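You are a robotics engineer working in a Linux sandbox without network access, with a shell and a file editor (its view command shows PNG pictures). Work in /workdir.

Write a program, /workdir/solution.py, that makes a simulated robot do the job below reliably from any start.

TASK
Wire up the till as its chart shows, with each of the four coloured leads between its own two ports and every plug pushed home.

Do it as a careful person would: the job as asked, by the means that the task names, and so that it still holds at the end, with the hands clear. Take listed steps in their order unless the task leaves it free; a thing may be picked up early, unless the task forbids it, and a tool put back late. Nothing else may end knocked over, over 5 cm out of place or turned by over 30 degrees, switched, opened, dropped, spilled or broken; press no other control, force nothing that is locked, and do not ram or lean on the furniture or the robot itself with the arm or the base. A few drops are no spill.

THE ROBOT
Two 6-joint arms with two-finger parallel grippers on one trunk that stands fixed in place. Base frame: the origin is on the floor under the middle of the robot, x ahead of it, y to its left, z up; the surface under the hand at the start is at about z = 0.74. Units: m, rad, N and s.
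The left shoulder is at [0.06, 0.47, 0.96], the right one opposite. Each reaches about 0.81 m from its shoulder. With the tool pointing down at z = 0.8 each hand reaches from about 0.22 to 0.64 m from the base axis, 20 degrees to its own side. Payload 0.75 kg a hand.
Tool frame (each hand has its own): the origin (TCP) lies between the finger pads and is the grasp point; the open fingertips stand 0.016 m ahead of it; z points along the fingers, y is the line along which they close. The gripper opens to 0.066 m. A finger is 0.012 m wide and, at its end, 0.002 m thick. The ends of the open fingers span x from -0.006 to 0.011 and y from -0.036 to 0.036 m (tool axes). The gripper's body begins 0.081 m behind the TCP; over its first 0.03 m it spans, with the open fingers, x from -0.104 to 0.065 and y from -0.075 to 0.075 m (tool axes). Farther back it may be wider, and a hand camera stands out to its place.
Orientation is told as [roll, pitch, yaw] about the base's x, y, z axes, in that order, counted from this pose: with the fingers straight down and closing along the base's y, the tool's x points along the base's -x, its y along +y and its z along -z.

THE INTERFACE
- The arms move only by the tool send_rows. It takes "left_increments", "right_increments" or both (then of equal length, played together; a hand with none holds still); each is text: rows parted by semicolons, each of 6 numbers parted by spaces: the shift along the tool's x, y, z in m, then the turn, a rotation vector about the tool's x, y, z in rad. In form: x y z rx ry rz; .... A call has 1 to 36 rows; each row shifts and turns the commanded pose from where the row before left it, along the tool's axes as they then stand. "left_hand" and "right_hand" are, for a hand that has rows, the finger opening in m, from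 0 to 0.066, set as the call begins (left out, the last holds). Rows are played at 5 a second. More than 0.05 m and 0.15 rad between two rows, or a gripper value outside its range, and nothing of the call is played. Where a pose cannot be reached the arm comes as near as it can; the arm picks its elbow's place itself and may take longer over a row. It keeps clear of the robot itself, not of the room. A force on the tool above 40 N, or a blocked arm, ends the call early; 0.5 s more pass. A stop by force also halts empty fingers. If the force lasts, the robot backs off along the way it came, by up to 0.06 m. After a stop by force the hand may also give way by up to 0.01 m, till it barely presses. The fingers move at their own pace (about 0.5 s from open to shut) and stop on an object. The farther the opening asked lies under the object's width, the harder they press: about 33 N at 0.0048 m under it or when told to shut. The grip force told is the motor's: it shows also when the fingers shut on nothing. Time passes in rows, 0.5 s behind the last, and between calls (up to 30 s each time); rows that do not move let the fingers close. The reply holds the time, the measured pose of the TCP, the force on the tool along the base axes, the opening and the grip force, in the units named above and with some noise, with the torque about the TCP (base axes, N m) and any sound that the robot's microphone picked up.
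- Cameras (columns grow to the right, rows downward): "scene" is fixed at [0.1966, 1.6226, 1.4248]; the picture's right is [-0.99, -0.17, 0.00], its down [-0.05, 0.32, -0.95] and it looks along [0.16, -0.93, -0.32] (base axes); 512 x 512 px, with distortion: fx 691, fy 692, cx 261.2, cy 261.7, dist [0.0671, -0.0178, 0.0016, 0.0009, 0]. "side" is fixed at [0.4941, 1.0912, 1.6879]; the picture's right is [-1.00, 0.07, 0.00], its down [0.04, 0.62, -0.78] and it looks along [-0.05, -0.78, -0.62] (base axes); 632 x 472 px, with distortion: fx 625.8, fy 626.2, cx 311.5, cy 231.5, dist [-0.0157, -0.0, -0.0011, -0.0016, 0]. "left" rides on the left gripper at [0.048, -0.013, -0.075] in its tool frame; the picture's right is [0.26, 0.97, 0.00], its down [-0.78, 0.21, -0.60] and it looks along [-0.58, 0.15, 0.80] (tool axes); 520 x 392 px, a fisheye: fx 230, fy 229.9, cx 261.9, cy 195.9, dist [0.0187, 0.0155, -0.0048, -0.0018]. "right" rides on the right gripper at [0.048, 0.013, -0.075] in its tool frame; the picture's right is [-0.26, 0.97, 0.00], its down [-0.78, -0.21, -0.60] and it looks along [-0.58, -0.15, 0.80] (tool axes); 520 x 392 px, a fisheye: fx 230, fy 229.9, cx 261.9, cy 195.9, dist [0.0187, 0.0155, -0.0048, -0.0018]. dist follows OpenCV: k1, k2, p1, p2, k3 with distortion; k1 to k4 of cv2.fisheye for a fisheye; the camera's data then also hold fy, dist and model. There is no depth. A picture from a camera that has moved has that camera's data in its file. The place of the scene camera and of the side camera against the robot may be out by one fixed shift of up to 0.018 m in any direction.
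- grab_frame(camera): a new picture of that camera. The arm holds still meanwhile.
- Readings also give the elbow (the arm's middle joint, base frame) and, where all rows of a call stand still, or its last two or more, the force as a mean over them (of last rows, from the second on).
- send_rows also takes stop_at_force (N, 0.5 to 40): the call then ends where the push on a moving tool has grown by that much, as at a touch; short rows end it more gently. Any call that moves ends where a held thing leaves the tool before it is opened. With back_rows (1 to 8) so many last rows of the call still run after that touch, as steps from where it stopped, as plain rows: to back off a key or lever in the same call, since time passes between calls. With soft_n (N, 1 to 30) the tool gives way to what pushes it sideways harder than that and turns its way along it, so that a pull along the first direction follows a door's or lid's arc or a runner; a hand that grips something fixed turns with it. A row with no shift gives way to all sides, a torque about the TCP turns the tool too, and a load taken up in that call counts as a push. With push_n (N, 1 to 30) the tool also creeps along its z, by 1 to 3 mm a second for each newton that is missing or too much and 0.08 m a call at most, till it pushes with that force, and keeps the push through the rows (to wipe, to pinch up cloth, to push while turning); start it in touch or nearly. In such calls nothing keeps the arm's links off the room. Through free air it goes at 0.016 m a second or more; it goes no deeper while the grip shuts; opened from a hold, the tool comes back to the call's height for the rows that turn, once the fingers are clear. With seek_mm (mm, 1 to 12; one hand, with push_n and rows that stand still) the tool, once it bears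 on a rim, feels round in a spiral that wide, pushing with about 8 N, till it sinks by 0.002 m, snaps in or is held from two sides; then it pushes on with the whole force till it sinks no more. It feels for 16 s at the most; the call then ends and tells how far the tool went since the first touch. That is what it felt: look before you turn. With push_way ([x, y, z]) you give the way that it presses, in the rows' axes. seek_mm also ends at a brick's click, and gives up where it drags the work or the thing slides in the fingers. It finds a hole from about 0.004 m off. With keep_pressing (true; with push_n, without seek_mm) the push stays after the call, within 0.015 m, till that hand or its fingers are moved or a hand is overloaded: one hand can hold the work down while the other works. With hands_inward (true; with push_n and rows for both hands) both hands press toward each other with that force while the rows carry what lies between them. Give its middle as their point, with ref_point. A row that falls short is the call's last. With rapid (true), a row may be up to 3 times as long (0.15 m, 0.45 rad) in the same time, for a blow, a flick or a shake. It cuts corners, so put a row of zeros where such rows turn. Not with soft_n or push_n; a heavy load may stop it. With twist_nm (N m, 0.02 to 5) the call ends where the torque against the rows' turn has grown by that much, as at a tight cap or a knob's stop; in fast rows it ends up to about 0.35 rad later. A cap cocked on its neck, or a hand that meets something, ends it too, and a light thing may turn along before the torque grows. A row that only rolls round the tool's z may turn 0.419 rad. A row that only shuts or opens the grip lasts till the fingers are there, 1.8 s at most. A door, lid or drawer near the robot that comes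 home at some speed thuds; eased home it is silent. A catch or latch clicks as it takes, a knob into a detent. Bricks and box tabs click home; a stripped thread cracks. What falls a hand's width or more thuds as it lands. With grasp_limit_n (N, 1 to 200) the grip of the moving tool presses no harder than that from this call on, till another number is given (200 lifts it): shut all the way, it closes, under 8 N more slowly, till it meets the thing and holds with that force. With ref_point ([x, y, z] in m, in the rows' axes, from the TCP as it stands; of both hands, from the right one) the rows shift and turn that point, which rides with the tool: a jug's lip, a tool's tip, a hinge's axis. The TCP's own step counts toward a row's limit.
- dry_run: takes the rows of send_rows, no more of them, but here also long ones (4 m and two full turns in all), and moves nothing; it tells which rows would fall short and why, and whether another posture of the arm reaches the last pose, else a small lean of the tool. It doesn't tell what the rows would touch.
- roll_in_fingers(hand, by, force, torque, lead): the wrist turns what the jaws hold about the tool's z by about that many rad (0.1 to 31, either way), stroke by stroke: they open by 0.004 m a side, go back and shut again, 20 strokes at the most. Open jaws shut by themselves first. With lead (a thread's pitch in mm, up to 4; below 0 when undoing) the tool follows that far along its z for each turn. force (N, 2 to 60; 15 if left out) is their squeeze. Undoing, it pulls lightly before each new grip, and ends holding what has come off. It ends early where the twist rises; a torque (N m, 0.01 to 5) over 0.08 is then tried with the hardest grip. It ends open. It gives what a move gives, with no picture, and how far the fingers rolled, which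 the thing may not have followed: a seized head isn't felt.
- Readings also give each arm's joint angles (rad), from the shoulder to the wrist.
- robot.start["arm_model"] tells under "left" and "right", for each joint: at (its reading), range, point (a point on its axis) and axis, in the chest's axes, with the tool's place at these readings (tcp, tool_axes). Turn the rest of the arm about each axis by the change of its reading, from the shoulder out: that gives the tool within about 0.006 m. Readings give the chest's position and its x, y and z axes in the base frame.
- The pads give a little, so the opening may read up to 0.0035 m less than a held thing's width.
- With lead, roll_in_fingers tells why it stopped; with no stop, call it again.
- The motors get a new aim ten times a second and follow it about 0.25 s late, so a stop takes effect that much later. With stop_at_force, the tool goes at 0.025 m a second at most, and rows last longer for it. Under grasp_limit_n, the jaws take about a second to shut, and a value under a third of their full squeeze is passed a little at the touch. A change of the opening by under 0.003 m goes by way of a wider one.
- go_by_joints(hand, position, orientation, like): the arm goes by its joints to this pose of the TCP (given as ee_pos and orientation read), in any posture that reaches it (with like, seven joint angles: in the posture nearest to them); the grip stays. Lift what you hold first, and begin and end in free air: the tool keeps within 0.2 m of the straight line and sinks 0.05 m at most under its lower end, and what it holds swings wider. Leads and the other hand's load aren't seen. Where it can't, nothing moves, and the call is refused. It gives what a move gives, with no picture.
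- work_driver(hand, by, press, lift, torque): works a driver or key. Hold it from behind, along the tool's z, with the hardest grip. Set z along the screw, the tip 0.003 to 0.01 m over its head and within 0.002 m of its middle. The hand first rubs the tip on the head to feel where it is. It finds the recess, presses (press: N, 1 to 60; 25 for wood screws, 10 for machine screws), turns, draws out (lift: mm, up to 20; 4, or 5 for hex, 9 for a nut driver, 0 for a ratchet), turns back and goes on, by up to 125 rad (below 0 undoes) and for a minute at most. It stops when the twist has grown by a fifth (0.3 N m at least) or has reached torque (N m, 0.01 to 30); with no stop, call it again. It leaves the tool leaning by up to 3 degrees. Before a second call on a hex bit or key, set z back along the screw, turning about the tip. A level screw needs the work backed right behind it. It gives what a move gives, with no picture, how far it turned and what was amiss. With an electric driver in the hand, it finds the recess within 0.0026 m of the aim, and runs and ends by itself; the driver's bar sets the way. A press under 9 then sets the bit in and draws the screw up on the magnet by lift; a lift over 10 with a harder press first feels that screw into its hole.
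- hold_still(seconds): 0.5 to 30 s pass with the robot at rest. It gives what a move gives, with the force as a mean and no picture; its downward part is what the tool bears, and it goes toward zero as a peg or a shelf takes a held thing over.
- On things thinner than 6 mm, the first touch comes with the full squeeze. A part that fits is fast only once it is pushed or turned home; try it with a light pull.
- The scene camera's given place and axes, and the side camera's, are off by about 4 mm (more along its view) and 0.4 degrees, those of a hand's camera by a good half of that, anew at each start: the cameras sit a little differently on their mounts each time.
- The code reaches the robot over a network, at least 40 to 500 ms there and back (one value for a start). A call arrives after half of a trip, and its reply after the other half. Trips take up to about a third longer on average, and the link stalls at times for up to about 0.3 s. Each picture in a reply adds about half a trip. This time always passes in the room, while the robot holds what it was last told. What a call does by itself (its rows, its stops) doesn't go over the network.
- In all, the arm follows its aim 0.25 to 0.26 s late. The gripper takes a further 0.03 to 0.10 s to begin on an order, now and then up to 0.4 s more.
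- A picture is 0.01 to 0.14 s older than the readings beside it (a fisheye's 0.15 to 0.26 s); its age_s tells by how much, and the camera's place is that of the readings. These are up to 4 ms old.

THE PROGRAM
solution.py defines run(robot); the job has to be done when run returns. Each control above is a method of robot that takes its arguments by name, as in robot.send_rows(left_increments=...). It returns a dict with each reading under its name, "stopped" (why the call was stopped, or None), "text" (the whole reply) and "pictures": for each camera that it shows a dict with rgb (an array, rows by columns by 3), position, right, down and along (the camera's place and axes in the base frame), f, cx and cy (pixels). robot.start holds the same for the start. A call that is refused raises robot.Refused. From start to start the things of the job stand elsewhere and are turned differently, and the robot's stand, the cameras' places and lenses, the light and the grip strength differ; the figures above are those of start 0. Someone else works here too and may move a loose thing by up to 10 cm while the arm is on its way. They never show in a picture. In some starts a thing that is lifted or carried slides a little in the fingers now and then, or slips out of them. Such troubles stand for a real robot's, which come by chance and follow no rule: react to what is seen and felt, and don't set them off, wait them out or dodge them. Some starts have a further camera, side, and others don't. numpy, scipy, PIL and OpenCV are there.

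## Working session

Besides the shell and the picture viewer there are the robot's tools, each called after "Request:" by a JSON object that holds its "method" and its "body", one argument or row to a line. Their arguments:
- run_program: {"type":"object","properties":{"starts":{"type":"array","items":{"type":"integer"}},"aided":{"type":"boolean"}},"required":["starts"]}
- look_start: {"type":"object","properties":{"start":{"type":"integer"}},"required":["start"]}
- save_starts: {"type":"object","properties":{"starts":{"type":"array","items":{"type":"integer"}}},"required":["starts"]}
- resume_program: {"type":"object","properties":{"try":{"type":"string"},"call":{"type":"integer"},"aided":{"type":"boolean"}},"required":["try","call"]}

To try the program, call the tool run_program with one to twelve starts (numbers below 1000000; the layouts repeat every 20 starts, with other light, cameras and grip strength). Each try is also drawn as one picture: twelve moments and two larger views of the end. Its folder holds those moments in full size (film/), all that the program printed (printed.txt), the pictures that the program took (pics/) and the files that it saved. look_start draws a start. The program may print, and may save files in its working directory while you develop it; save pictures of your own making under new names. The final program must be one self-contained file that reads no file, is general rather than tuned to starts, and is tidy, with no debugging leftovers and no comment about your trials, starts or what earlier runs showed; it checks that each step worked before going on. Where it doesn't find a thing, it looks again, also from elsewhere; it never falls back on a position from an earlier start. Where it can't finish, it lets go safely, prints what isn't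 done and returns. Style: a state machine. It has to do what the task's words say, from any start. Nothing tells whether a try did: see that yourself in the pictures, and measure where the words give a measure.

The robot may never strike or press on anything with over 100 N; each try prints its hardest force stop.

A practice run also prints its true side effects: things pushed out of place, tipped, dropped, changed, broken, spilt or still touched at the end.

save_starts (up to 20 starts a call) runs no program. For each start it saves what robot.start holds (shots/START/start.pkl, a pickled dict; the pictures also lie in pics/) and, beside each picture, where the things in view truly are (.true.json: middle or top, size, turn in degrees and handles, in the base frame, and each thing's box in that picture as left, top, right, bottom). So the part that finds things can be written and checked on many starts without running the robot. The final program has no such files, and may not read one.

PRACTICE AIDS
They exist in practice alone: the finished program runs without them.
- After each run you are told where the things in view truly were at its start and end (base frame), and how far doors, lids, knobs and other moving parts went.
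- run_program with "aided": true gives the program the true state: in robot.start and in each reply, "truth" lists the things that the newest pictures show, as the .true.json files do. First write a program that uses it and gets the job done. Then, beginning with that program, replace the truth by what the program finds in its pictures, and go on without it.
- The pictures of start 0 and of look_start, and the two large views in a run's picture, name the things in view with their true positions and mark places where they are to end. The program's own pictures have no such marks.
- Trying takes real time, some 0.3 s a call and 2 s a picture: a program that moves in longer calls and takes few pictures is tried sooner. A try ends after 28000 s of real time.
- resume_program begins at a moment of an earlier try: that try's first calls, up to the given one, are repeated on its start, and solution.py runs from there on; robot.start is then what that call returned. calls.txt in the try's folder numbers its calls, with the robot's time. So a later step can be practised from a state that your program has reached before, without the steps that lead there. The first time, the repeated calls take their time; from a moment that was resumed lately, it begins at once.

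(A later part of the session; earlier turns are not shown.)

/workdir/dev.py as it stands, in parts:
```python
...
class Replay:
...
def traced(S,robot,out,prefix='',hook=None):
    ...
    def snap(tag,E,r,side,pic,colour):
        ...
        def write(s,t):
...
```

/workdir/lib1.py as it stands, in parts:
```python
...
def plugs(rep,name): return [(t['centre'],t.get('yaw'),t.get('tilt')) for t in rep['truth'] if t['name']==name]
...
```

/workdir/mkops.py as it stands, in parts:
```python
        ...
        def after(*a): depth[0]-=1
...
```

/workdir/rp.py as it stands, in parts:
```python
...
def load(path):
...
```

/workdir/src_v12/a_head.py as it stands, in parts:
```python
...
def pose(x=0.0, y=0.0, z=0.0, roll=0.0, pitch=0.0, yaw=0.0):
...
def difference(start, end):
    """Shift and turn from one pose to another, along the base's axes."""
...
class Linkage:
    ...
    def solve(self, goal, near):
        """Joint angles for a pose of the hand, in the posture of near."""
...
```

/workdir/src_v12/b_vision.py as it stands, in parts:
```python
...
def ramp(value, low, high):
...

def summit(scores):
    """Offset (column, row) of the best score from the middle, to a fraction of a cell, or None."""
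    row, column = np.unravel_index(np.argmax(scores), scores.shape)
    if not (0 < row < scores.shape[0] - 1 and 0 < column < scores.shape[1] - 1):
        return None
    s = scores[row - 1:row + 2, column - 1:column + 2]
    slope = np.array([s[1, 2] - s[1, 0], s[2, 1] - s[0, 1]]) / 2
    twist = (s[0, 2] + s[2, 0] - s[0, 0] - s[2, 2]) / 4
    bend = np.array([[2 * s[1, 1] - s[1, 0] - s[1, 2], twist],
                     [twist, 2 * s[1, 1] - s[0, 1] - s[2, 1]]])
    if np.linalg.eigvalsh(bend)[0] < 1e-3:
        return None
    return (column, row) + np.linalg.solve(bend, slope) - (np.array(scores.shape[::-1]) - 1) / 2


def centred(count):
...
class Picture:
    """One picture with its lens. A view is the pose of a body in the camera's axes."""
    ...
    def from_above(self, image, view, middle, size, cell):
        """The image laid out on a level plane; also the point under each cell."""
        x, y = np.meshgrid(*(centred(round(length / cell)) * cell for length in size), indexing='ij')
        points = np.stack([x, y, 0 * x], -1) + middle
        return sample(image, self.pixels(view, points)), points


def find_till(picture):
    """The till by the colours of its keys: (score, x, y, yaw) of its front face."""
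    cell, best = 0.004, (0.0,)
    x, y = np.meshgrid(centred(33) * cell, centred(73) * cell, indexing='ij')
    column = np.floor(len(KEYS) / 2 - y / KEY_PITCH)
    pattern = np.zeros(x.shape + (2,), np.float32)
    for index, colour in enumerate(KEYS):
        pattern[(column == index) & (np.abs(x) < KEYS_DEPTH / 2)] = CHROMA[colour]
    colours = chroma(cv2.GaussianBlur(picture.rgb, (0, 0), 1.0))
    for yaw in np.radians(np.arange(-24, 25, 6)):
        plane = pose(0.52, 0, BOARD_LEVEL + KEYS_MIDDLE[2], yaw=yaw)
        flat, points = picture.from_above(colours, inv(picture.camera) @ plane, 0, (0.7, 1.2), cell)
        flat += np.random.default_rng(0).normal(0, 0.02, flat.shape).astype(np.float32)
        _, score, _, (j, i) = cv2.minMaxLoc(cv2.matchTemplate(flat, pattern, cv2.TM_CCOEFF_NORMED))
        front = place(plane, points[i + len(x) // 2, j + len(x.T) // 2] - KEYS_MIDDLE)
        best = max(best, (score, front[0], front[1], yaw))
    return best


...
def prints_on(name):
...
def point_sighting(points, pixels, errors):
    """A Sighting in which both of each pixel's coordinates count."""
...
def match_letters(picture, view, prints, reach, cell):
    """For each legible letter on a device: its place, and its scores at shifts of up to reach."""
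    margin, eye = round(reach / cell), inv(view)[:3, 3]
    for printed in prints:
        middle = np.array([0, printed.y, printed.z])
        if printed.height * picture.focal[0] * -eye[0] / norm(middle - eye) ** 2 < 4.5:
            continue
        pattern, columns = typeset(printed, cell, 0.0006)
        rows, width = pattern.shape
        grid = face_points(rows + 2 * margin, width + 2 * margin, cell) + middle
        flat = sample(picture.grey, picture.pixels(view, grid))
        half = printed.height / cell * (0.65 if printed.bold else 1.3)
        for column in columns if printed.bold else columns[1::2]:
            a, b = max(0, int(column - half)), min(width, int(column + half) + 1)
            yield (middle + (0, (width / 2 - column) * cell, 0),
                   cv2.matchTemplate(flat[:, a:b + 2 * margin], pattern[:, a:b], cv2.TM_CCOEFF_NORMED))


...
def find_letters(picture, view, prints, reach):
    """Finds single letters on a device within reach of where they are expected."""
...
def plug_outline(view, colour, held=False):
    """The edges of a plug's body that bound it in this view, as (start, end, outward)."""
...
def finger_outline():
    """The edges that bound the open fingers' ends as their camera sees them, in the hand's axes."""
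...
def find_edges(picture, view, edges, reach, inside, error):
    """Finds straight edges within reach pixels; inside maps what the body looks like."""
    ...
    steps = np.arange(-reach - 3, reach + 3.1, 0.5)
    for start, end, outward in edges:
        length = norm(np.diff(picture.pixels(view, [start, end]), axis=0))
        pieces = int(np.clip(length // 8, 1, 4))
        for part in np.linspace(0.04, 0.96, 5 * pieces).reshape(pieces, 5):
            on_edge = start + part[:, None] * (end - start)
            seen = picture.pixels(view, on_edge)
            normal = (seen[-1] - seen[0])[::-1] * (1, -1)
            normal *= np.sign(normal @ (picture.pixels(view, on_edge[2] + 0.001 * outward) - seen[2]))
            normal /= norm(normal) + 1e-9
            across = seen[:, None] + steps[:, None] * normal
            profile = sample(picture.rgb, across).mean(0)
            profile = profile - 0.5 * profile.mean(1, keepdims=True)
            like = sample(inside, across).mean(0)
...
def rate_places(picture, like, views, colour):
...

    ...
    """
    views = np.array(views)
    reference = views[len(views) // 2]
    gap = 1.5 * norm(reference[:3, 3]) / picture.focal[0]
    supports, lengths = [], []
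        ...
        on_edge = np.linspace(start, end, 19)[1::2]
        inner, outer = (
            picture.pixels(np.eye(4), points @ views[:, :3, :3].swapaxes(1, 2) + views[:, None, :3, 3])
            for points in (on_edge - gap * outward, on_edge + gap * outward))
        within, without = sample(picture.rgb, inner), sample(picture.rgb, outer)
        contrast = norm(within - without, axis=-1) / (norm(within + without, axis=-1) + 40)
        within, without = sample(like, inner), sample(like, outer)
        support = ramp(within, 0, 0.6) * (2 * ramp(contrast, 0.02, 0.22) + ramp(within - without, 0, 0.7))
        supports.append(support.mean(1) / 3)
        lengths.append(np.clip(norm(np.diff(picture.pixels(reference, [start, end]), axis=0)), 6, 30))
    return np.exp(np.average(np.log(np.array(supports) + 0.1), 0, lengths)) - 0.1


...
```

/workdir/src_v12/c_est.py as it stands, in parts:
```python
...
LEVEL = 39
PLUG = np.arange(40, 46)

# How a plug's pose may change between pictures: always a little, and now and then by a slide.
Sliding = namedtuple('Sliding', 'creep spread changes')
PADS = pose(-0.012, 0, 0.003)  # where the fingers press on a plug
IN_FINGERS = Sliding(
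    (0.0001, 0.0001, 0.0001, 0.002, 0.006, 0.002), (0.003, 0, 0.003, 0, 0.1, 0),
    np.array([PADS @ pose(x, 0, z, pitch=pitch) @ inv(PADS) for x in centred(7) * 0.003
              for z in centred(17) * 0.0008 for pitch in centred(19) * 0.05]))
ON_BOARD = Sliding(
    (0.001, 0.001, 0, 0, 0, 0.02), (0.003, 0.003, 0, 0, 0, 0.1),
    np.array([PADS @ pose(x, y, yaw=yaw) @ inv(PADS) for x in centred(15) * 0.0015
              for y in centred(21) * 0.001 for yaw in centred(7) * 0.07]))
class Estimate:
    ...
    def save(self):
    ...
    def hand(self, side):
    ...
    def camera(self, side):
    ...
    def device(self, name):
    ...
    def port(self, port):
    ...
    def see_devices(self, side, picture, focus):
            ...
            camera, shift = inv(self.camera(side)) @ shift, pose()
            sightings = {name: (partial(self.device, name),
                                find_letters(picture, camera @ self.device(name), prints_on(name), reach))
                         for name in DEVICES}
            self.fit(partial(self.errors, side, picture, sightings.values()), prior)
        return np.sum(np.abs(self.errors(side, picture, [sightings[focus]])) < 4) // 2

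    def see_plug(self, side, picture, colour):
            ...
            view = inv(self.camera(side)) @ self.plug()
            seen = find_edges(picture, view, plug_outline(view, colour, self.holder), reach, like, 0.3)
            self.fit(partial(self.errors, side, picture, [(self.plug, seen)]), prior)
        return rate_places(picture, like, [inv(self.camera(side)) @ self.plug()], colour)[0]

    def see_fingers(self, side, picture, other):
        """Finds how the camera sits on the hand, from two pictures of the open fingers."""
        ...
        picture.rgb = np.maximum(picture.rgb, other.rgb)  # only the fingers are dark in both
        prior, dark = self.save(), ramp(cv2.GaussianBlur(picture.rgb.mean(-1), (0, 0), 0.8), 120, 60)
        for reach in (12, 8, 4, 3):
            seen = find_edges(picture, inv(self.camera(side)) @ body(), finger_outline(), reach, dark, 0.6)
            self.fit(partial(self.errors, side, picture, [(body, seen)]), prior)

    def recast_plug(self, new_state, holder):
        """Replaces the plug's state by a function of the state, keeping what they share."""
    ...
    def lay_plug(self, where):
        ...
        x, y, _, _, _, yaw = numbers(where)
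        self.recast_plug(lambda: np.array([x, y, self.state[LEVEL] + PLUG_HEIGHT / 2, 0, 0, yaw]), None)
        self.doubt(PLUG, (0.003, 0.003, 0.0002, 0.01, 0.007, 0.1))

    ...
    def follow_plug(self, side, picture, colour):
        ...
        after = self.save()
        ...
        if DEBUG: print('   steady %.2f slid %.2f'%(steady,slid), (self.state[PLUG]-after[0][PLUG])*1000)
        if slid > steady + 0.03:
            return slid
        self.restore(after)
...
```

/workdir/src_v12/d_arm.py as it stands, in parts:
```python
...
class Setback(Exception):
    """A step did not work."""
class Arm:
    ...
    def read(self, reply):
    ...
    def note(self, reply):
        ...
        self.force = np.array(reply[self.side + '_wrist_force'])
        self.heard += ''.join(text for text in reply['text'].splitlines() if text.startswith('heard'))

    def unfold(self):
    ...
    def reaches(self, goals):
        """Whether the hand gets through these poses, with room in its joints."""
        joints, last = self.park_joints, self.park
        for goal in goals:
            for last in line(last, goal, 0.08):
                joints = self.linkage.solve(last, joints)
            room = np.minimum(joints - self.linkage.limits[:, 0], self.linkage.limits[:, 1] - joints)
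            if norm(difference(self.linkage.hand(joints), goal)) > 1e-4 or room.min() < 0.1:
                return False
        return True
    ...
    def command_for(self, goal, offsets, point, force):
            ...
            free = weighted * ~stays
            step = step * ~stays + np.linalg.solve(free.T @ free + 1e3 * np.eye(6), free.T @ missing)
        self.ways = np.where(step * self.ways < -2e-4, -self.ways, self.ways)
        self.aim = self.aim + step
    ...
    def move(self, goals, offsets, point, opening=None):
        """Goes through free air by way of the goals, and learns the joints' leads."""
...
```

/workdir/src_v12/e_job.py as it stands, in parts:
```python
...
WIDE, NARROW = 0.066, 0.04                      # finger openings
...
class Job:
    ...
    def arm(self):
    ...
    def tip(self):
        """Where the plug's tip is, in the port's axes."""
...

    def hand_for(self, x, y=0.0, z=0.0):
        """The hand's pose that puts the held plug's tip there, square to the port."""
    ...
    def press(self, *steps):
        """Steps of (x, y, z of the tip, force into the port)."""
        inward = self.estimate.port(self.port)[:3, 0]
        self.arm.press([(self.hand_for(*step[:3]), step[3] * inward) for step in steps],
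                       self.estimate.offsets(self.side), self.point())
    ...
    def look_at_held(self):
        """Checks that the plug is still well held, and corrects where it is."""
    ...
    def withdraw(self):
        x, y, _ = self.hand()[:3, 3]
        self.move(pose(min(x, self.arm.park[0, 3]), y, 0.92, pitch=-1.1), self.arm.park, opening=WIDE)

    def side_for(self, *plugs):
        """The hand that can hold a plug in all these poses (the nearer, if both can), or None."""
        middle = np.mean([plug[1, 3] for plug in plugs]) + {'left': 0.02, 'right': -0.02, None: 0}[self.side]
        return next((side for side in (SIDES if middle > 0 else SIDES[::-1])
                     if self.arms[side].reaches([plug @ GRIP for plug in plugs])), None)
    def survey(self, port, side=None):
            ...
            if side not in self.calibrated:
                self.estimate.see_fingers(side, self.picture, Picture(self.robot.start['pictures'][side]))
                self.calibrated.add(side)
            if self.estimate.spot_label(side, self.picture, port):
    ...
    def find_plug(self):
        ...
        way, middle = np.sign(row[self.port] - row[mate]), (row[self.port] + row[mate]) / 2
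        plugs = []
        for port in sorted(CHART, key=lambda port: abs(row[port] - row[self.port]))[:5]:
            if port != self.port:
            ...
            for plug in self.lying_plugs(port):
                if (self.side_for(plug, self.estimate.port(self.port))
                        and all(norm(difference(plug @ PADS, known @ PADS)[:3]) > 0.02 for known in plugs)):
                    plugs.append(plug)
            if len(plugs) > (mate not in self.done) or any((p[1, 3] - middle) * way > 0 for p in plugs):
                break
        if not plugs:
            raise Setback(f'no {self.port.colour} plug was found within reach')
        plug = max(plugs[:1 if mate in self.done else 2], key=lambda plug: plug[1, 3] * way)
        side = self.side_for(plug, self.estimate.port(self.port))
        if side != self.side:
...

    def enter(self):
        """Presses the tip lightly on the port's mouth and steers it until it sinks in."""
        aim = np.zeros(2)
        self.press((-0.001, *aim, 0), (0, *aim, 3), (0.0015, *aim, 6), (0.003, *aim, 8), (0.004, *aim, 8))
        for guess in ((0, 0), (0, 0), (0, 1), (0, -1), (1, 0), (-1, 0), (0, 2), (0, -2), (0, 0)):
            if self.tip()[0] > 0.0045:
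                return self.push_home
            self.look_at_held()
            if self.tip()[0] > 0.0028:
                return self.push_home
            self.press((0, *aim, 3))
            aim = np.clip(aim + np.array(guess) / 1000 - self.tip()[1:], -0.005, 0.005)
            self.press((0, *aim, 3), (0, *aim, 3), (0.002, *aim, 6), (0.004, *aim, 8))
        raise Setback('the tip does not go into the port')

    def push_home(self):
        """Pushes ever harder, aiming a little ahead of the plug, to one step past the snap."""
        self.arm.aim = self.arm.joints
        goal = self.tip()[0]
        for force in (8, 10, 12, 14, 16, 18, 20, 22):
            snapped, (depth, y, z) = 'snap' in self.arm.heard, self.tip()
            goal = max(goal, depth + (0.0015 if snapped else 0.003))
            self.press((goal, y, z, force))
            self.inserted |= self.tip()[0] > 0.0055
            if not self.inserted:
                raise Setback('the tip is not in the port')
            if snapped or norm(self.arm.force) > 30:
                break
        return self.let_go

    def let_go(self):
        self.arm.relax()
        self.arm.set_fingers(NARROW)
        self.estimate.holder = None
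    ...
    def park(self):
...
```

```bash
cd /workdir; python - <<'E'
import re
p='src/e_job.py'; s=open(p).read()
a=s.index("    def enter(self):"); b=s.index("    def let_go(self):")
s=s[:a]+'''    def enter(self):
        """Presses the tip lightly on the port's mouth and steers it until it sinks in."""
        aim = np.zeros(2)
        self.press((-0.001, *aim, 0), (0, *aim, 3), (0.0015, *aim, 6), (0.003, *aim, 8), (0.004, *aim, 8))
        for guess in ((0, 0), (0, 0), (0, 1), (0, -1), (1, 0), (-1, 0), (0, 2), (0, -2), (0, 0)):
            if self.sunk() > 0.0025:
                return self.push_home
            self.look_at_held()
            if self.sunk() > 0.0012:
                return self.push_home
            self.press((0, *aim, 3))
            aim = np.clip(aim + np.array(guess) / 1000 - self.tip()[1:], -0.005, 0.005)
            self.press((0, *aim, 3), (0, *aim, 3), (0.002, *aim, 6), (0.004, *aim, 8))
        raise Setback('the tip does not go into the port')

    def push_home(self):
        """Pushes ever harder, aiming a little ahead of the plug, to one step past the snap."""
        self.arm.aim = self.arm.joints
        goal = self.tip()[0]
        for force in range(8, 24, 2):
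            depth, y, z = self.tip()
            goal = max(goal, depth + 0.003)
            self.press((goal, y, z, force))
            if 'snap' in self.arm.heard or self.arm.force @ self.inward() < -28:
                break
        depth, y, z = self.tip()
        self.inserted |= 'snap' in self.arm.heard or depth > 0.006
        if not self.inserted:
            raise Setback('the tip is not in the port')
        self.press((max(goal, depth + 0.0015), y, z, force))
        return self.let_go

'''+s[b:]
s=s.replace('''    def hand_for(self, x, y=0.0, z=0.0):''','''    def sunk(self):
        """How deep the tip is in the port, less how far it is off the port's middle."""
        return self.tip()[0] - norm(self.tip()[1:])

    def inward(self):
        return self.estimate.port(self.port)[:3, 0]

    def hand_for(self, x, y=0.0, z=0.0):''')
s=s.replace('''        inward = self.estimate.port(self.port)[:3, 0]
        self.arm.press([(self.hand_for(*step[:3]), step[3] * inward) for step in steps],''','''        self.arm.press([(self.hand_for(*step[:3]), step[3] * self.inward()) for step in steps],''')
open(p,'w').write(s)
p='src/c_est.py'; s=open(p).read()
s=s.replace('''# How a plug's pose may change between pictures: always a little, and now and then by a slide.
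Sliding = namedtuple('Sliding', 'creep spread changes')''','''# How a plug's pose may change between pictures: always a little, and now and then by a slide.
# A slide is believed if the outline then fits better by the margin.
Sliding = namedtuple('Sliding', 'creep spread margin changes')''')
s=s.replace("(0.003, 0, 0.003, 0, 0.1, 0),\n","(0.003, 0, 0.003, 0, 0.1, 0), 0.12,\n")
s=s.replace("(0.003, 0.003, 0, 0, 0, 0.1),\n","(0.003, 0.003, 0, 0, 0, 0.1), 0.03,\n")
s=s.replace('''        if slid > steady + 0.03:
''','''        tilted = abs(self.state[PLUG[4]] - after[0][PLUG[4]]) > 0.12
        if slid > steady + (0.03 if tilted else sliding.margin):
''')
open(p,'w').write(s)
E
sh build.sh; python -c "import sol"; diff -r src src_v12 | head -120; cmp wrap.py solution.py
```

```text
diff -r src/c_est.py src_v12/c_est.py
12,13c12
< # A slide is believed if the outline then fits better by the margin.
< Sliding = namedtuple('Sliding', 'creep spread margin changes')
---
> Sliding = namedtuple('Sliding', 'creep spread changes')
16c15
<     (0.0001, 0.0001, 0.0001, 0.002, 0.006, 0.002), (0.003, 0, 0.003, 0, 0.1, 0), 0.12,
---
>     (0.0001, 0.0001, 0.0001, 0.002, 0.006, 0.002), (0.003, 0, 0.003, 0, 0.1, 0),
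20c19
<     (0.001, 0.001, 0, 0, 0, 0.02), (0.003, 0.003, 0, 0, 0, 0.1), 0.03,
---
>     (0.001, 0.001, 0, 0, 0, 0.02), (0.003, 0.003, 0, 0, 0, 0.1),
225,226c224
<         tilted = abs(self.state[PLUG[4]] - after[0][PLUG[4]]) > 0.12
<         if slid > steady + (0.03 if tilted else sliding.margin):
---
>         if slid > steady + 0.03:
diff -r src/e_job.py src_v12/e_job.py
57,63d56
<     def sunk(self):
<         """How deep the tip is in the port, less how far it is off the port's middle."""
<         return self.tip()[0] - norm(self.tip()[1:])
< 
<     def inward(self):
<         return self.estimate.port(self.port)[:3, 0]
< 
71c64,65
<         self.arm.press([(self.hand_for(*step[:3]), step[3] * self.inward()) for step in steps],
---
>         inward = self.estimate.port(self.port)[:3, 0]
>         self.arm.press([(self.hand_for(*step[:3]), step[3] * inward) for step in steps],
266c260
<             if self.sunk() > 0.0025:
---
>             if self.tip()[0] > 0.0045:
269c263
<             if self.sunk() > 0.0012:
---
>             if self.tip()[0] > 0.0028:
280,282c274,276
<         for force in range(8, 24, 2):
<             depth, y, z = self.tip()
<             goal = max(goal, depth + 0.003)
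---
>         for force in (8, 10, 12, 14, 16, 18, 20, 22):
>             snapped, (depth, y, z) = 'snap' in self.arm.heard, self.tip()
>             goal = max(goal, depth + (0.0015 if snapped else 0.003))
284c278,281
<             if 'snap' in self.arm.heard or self.arm.force @ self.inward() < -28:
---
>             self.inserted |= self.tip()[0] > 0.0055
>             if not self.inserted:
>                 raise Setback('the tip is not in the port')
>             if snapped or norm(self.arm.force) > 30:
286,290d282
<         depth, y, z = self.tip()
<         self.inserted |= 'snap' in self.arm.heard or depth > 0.006
<         if not self.inserted:
<             raise Setback('the tip is not in the port')
<         self.press((max(goal, depth + 0.0015), y, z, force))
```

```bash
cd /workdir; cat > build.sh <<'E'
cd /workdir; python - <<'P'
parts=[open('src/%s.py'%f).read().strip('\n') for f in 'a_head b_vision c_est d_arm e_job'.split()]
s='\n\n\n'.join(parts)+'\n'
open('sol.py','w').write(s)
open('final.py','w').write(''.join(l for l in s.splitlines(True) if 'DEBUG' not in l))
P
E
sh build.sh; awk 'length>100 {print FILENAME": "FNR": "length}' final.py | tr '\n' ' '; python -m pyflakes final.py 2>&1 | head; python -m pycodestyle --max-line-length=110 final.py 2>&1 | head; wc final.py; grep -n "print(" final.py
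```

```text
final.py: 240: 101 final.py: 368: 103 final.py: 371: 106 final.py: 390: 103 final.py: 461: 102 final.py: 494: 103 final.py: 499: 106 final.py: 501: 102 final.py: 695: 106 final.py: 705: 103 final.py: 713: 101 final.py: 715: 107 final.py: 728: 104 final.py: 809: 102 final.py: 826: 101 final.py: 865: 101 final.py: 1005: 102 final.py: 1009: 109 final.py: 1029: 106 final.py: 1101: 108 final.py: 1103: 104 final.py: 1158: 106 final.py: 1227: 105 
python3.13: No module named pyflakes
python3.13: No module named pycodestyle
 1232  7064 59819 final.py
926:                print(f'{state.__name__}: {trouble}')
1057:        print('The till was not found.')
1209:            print(f'recover: {trouble}')
1215:            print(f'recover: {trouble}')
1227:                print(f'Not done: the {port.colour} plug for {port.label} on the {port.device.lower()}.')
1228:        print(f'{len(self.done)} of {len(CHART)} plugs are home.')
```

```bash
cd /workdir; python - <<'E'
def sub(p,pairs):
    s=open(p).read()
    for a,b in pairs:
        assert s.count(a)==1,(p,a,s.count(a))
        s=s.replace(a,b)
    open(p,'w').write(s)
sub('src/b_vision.py',[
("""        x, y = np.meshgrid(*(centred(round(length / cell)) * cell for length in size), indexing='ij')
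""","""        ticks = [centred(round(length / cell)) * cell for length in size]
        x, y = np.meshgrid(*ticks, indexing='ij')
"""),
("""            _, score, _, (j, i) = cv2.minMaxLoc(cv2.matchTemplate(flat, pattern, cv2.TM_CCOEFF_NORMED))
            if score > best[0]:
                shift = np.array([0, 130 - j, 55 - i]) * cell
                best = score, point_sighting(corners + middle, picture.pixels(warp, corners + shift), 1.0)
""","""            _, score, _, (j, i) = cv2.minMaxLoc(correlate(flat, pattern))
            if score > best[0]:
                pixels = picture.pixels(warp, corners + np.array([0, 130 - j, 55 - i]) * cell)
                best = score, point_sighting(corners + middle, pixels, 1.0)
"""),
("cv2.minMaxLoc(cv2.matchTemplate(flat, pattern, cv2.TM_CCOEFF_NORMED))","cv2.minMaxLoc(correlate(flat, pattern))"),
("cv2.matchTemplate(flat[:, a:b + 2 * margin], pattern[:, a:b], cv2.TM_CCOEFF_NORMED))","correlate(flat[:, a:b + 2 * margin], pattern[:, a:b]))"),
("def summit(scores):","""def correlate(image, pattern):
    return cv2.matchTemplate(image, pattern, cv2.TM_CCOEFF_NORMED)


def summit(scores):"""),
("""        inner, outer = (
            picture.pixels(np.eye(4), points @ views[:, :3, :3].swapaxes(1, 2) + views[:, None, :3, 3])
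            for points in (on_edge - gap * outward, on_edge + gap * outward))
""","""        inner, outer = (picture.pixels(np.eye(4), points @ axes + origins)
                        for points in (on_edge - gap * outward, on_edge + gap * outward))
"""),
("""    reference = views[len(views) // 2]
""","""    axes, origins = views[:, :3, :3].swapaxes(1, 2), views[:, None, :3, 3]
    reference = views[len(views) // 2]
"""),
("""        support = ramp(within, 0, 0.6) * (2 * ramp(contrast, 0.02, 0.22) + ramp(within - without, 0, 0.7))
        supports.append(support.mean(1) / 3)
        lengths.append(np.clip(norm(np.diff(picture.pixels(reference, [start, end]), axis=0)), 6, 30))
    return np.exp(np.average(np.log(np.array(supports) + 0.1), 0, lengths)) - 0.1
""","""        step = 2 * ramp(contrast, 0.02, 0.22) + ramp(within - without, 0, 0.7)
        supports.append((ramp(within, 0, 0.6) * step).mean(1) / 3)
        lengths.append(norm(np.diff(picture.pixels(reference, [start, end]), axis=0)))
    return np.exp(np.average(np.log(np.array(supports) + 0.1), 0, np.clip(lengths, 6, 30))) - 0.1
"""),
])
sub('src/c_est.py',[
("""            sightings = {name: (partial(self.device, name),
                                find_letters(picture, camera @ self.device(name), prints_on(name), reach))
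                         for name in DEVICES}
""","""            sightings = {}
            for name in DEVICES:
                seen = find_letters(picture, camera @ self.device(name), prints_on(name), reach)
                sightings[name] = partial(self.device, name), seen
"""),
("""            seen = find_edges(picture, view, plug_outline(view, colour, self.holder), reach, like, 0.3)
""","""            outline = plug_outline(view, colour, self.holder)
            seen = find_edges(picture, view, outline, reach, like, 0.3)
"""),
("""        prior, dark = self.save(), ramp(cv2.GaussianBlur(picture.rgb.mean(-1), (0, 0), 0.8), 120, 60)
        for reach in (12, 8, 4, 3):
            seen = find_edges(picture, inv(self.camera(side)) @ body(), finger_outline(), reach, dark, 0.6)
""","""        dark = ramp(cv2.GaussianBlur(picture.rgb.mean(-1), (0, 0), 0.8), 120, 60)
        prior = self.save()
        for reach in (12, 8, 4, 3):
            view = inv(self.camera(side)) @ body()
            seen = find_edges(picture, view, finger_outline(), reach, dark, 0.6)
"""),
("""        self.recast_plug(lambda: np.array([x, y, self.state[LEVEL] + PLUG_HEIGHT / 2, 0, 0, yaw]), None)
""","""        self.recast_plug(lambda: np.r_[x, y, self.state[LEVEL] + PLUG_HEIGHT / 2, 0, 0, yaw], None)
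"""),
])
sub('src/d_arm.py',[
("""        self.heard += ''.join(text for text in reply['text'].splitlines() if text.startswith('heard'))
""","""        self.heard += ''.join(row for row in reply['text'].splitlines() if row.startswith('heard'))
"""),
("""            room = np.minimum(joints - self.linkage.limits[:, 0], self.linkage.limits[:, 1] - joints)
            if norm(difference(self.linkage.hand(joints), goal)) > 1e-4 or room.min() < 0.1:
""","""            room = np.minimum(joints - lowest, highest - joints).min()
            if norm(difference(self.linkage.hand(joints), goal)) > 1e-4 or room < 0.1:
"""),
("""        joints, last = self.park_joints, self.park
""","""        joints, last = self.park_joints, self.park
        lowest, highest = self.linkage.limits.T
"""),
("""            step = step * ~stays + np.linalg.solve(free.T @ free + 1e3 * np.eye(6), free.T @ missing)
""","""            instead = np.linalg.solve(free.T @ free + 1e3 * np.eye(6), free.T @ missing)
            step = step * ~stays + instead
"""),
])
sub('src/e_job.py',[
("""        self.move(pose(min(x, self.arm.park[0, 3]), y, 0.92, pitch=-1.1), self.arm.park, opening=WIDE)
""","""        clear = pose(min(x, self.arm.park[0, 3]), y, 0.92, pitch=-1.1)
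        self.move(clear, self.arm.park, opening=WIDE)
"""),
("""        middle = np.mean([plug[1, 3] for plug in plugs]) + {'left': 0.02, 'right': -0.02, None: 0}[self.side]
""","""        habit = {'left': 0.02, 'right': -0.02, None: 0}[self.side]
        middle = np.mean([plug[1, 3] for plug in plugs]) + habit
"""),
("""                self.estimate.see_fingers(side, self.picture, Picture(self.robot.start['pictures'][side]))
""","""                first = Picture(self.robot.start['pictures'][side])
                self.estimate.see_fingers(side, self.picture, first)
"""),
("""                if (self.side_for(plug, self.estimate.port(self.port))
                        and all(norm(difference(plug @ PADS, known @ PADS)[:3]) > 0.02 for known in plugs)):
                    plugs.append(plug)
            if len(plugs) > (mate not in self.done) or any((p[1, 3] - middle) * way > 0 for p in plugs):
                break
        if not plugs:
            raise Setback(f'no {self.port.colour} plug was found within reach')
        plug = max(plugs[:1 if mate in self.done else 2], key=lambda plug: plug[1, 3] * way)
""","""                new = all(norm(difference(plug @ PADS, other @ PADS)[:3]) > 0.02 for other in plugs)
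                if new and self.side_for(plug, self.estimate.port(self.port)):
                    plugs.append(plug)
            if len(plugs) >= loose_ends or any((plug[1, 3] - middle) * way > 0 for plug in plugs):
                break
        if not plugs:
            raise Setback(f'no {self.port.colour} plug was found within reach')
        plug = max(plugs[:loose_ends], key=lambda plug: plug[1, 3] * way)
"""),
("""        plugs = []
        for port in sorted(""","""        plugs, loose_ends = [], 1 if mate in self.done else 2
        for port in sorted("""),
("""        self.press((-0.001, *aim, 0), (0, *aim, 3), (0.0015, *aim, 6), (0.003, *aim, 8), (0.004, *aim, 8))
""","""        self.press((-0.001, *aim, 0), (0, *aim, 3), (0.0015, *aim, 6), (0.003, *aim, 8),
                   (0.004, *aim, 8))
"""),
("""                print(f'Not done: the {port.colour} plug for {port.label} on the {port.device.lower()}.')
""","""                print(f'Not done: the {port.colour} plug for {port.device}, port {port.label}.')
"""),
])
E
sh build.sh; awk 'length>100 {print FILENAME": "FNR": "length}' final.py | tr '\n' ' '; python -c "import final"; cat rp.py | head -30
```

```text
final.py: 466: 102 import sys, importlib.util, dev, numpy as np
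def load(path):
    spec=importlib.util.spec_from_file_location('solx',path); S=importlib.util.module_from_spec(spec); spec.loader.exec_module(S); S.DEBUG=1; return S
```

```bash
cd /workdir; sed -i 's/^        return sample(image, self.pixels(view, points)), points$/&/' src/b_vision.py; sed -n 466p final.py; python - <<'E'
p='src/b_vision.py'; s=open(p).read()
a="""            normal *= np.sign(normal @ (picture.pixels(view, on_edge[2] + 0.001 * outward) - seen[2]))
            normal /= norm(normal) + 1e-9
"""
b="""            outside = picture.pixels(view, on_edge[2] + 0.001 * outward) - seen[2]
            normal *= np.sign(normal @ outside) / (norm(normal) + 1e-9)
"""
assert a in s
open(p,'w').write(s.replace(a,b))
E
sh build.sh; mkdir -p /tmp/rp; timeout 500 python - <<'E'
import rp, dev, io
S=rp.load('sol.py'); out=open('/tmp/rp/trace.txt','w')
dev.traced(S,dev.Replay('runs/012_start19/log.pkl'),out,prefix='/tmp/rp/')
E
grep -E "follow_plug|see_in" /tmp/rp/trace.txt | head -6 | cut -c1-150; grep -E "follow_plug|see_in" runs/012_start19/trace.txt | head -6 | cut -c1-150
```

```text
            normal *= np.sign(normal @ (picture.pixels(view, on_edge[2] + 0.001 * outward) - seen[2]))
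replay ended 43
  4  11.6    see_in_port [-0.0, -0.0] tip [13. -0.  0.] [ 0.  0.  0.] TRUE [-47.5 -60.  -35. ] [ 0.  0.] 
  6  15.7    follow_plug 0.6829 tip [-46.6 -59.8 -34.9] [ 0.1 -0.2 -0.9] TRUE [-47.5 -60.  -35. ] [ 0.  0.] own [ -2.9   3.2 -24.7   0.8   0.4   2.7]
  8  17.8    follow_plug 0.5185 tip [-46.7 -59.9 -35. ] [ 0.2 -0.2 -1. ] TRUE [-47.5 -60.  -35. ] [ 0.  0.] own [ 0.3  0.9 -2.1  0.2  0.5  0.2]
 11  21.5    follow_plug 0.6071 tip [-45.8 -63.8   9.8] [-0.2 -0.7  0.1] TRUE [-46.5 -63.5  10.5] [-1.  1.] own [-0.  -0.5 -1.5  0.3  0.3 -0.3]
 13  23.9    follow_plug 0.7434 tip [-12.1   0.9   4.1] [ 0.2 -0.5 -0.1] TRUE [-13.5   1.5   4.5] [-1.  1.] own [ 0.6 -0.7 -1.5  0.4 -0.1 -0.4]
 15  25.8    follow_plug 0.7209 tip [-6.4  1.   0. ] [ 0.3 -0.2 -0.1] TRUE [-8.5  2.5  0.5] [-1.  1.] own [ 1.  -0.7 -1.6  0.5 -0.2 -0.4]
  4  11.6    see_in_port [-0.0, -0.0] tip [ 13.   0.   0.] [ 0.  0.  0.] TRUE [-47.5 -60.  -35. ] [ 0.  0.] 
  6  15.7    follow_plug 0.6829 tip [-46.6 -59.8 -34.9] [ 0.1 -0.2 -0.9] TRUE [-47.5 -60.  -35. ] [ 0.  0.] own [ -2.9   3.2 -24.7   0.8   0.4   2.7]
  8  17.8    follow_plug 0.5185 tip [-46.7 -59.9 -35. ] [ 0.2 -0.2 -1. ] TRUE [-47.5 -60.  -35. ] [ 0.  0.] own [ 0.3  0.9 -2.1  0.2  0.5  0.2]
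 11  21.5    follow_plug 0.6071 tip [-45.8 -63.8   9.8] [-0.2 -0.7  0.1] TRUE [-46.5 -63.5  10.5] [-1.  1.] own [-0.  -0.5 -1.5  0.3  0.3 -0.3]
 13  23.9    follow_plug 0.7434 tip [-12.1   0.9   4.1] [ 0.2 -0.5 -0.1] TRUE [-13.5   1.5   4.5] [-1.  1.] own [ 0.6 -0.7 -1.5  0.4 -0.1 -0.4]
 15  25.8    follow_plug 0.7209 tip [-6.4  1.   0. ] [ 0.3 -0.2 -0.1] TRUE [-8.5  2.5  0.5] [-1.  1.] own [ 1.  -0.7 -1.6  0.5 -0.2 -0.4]
```

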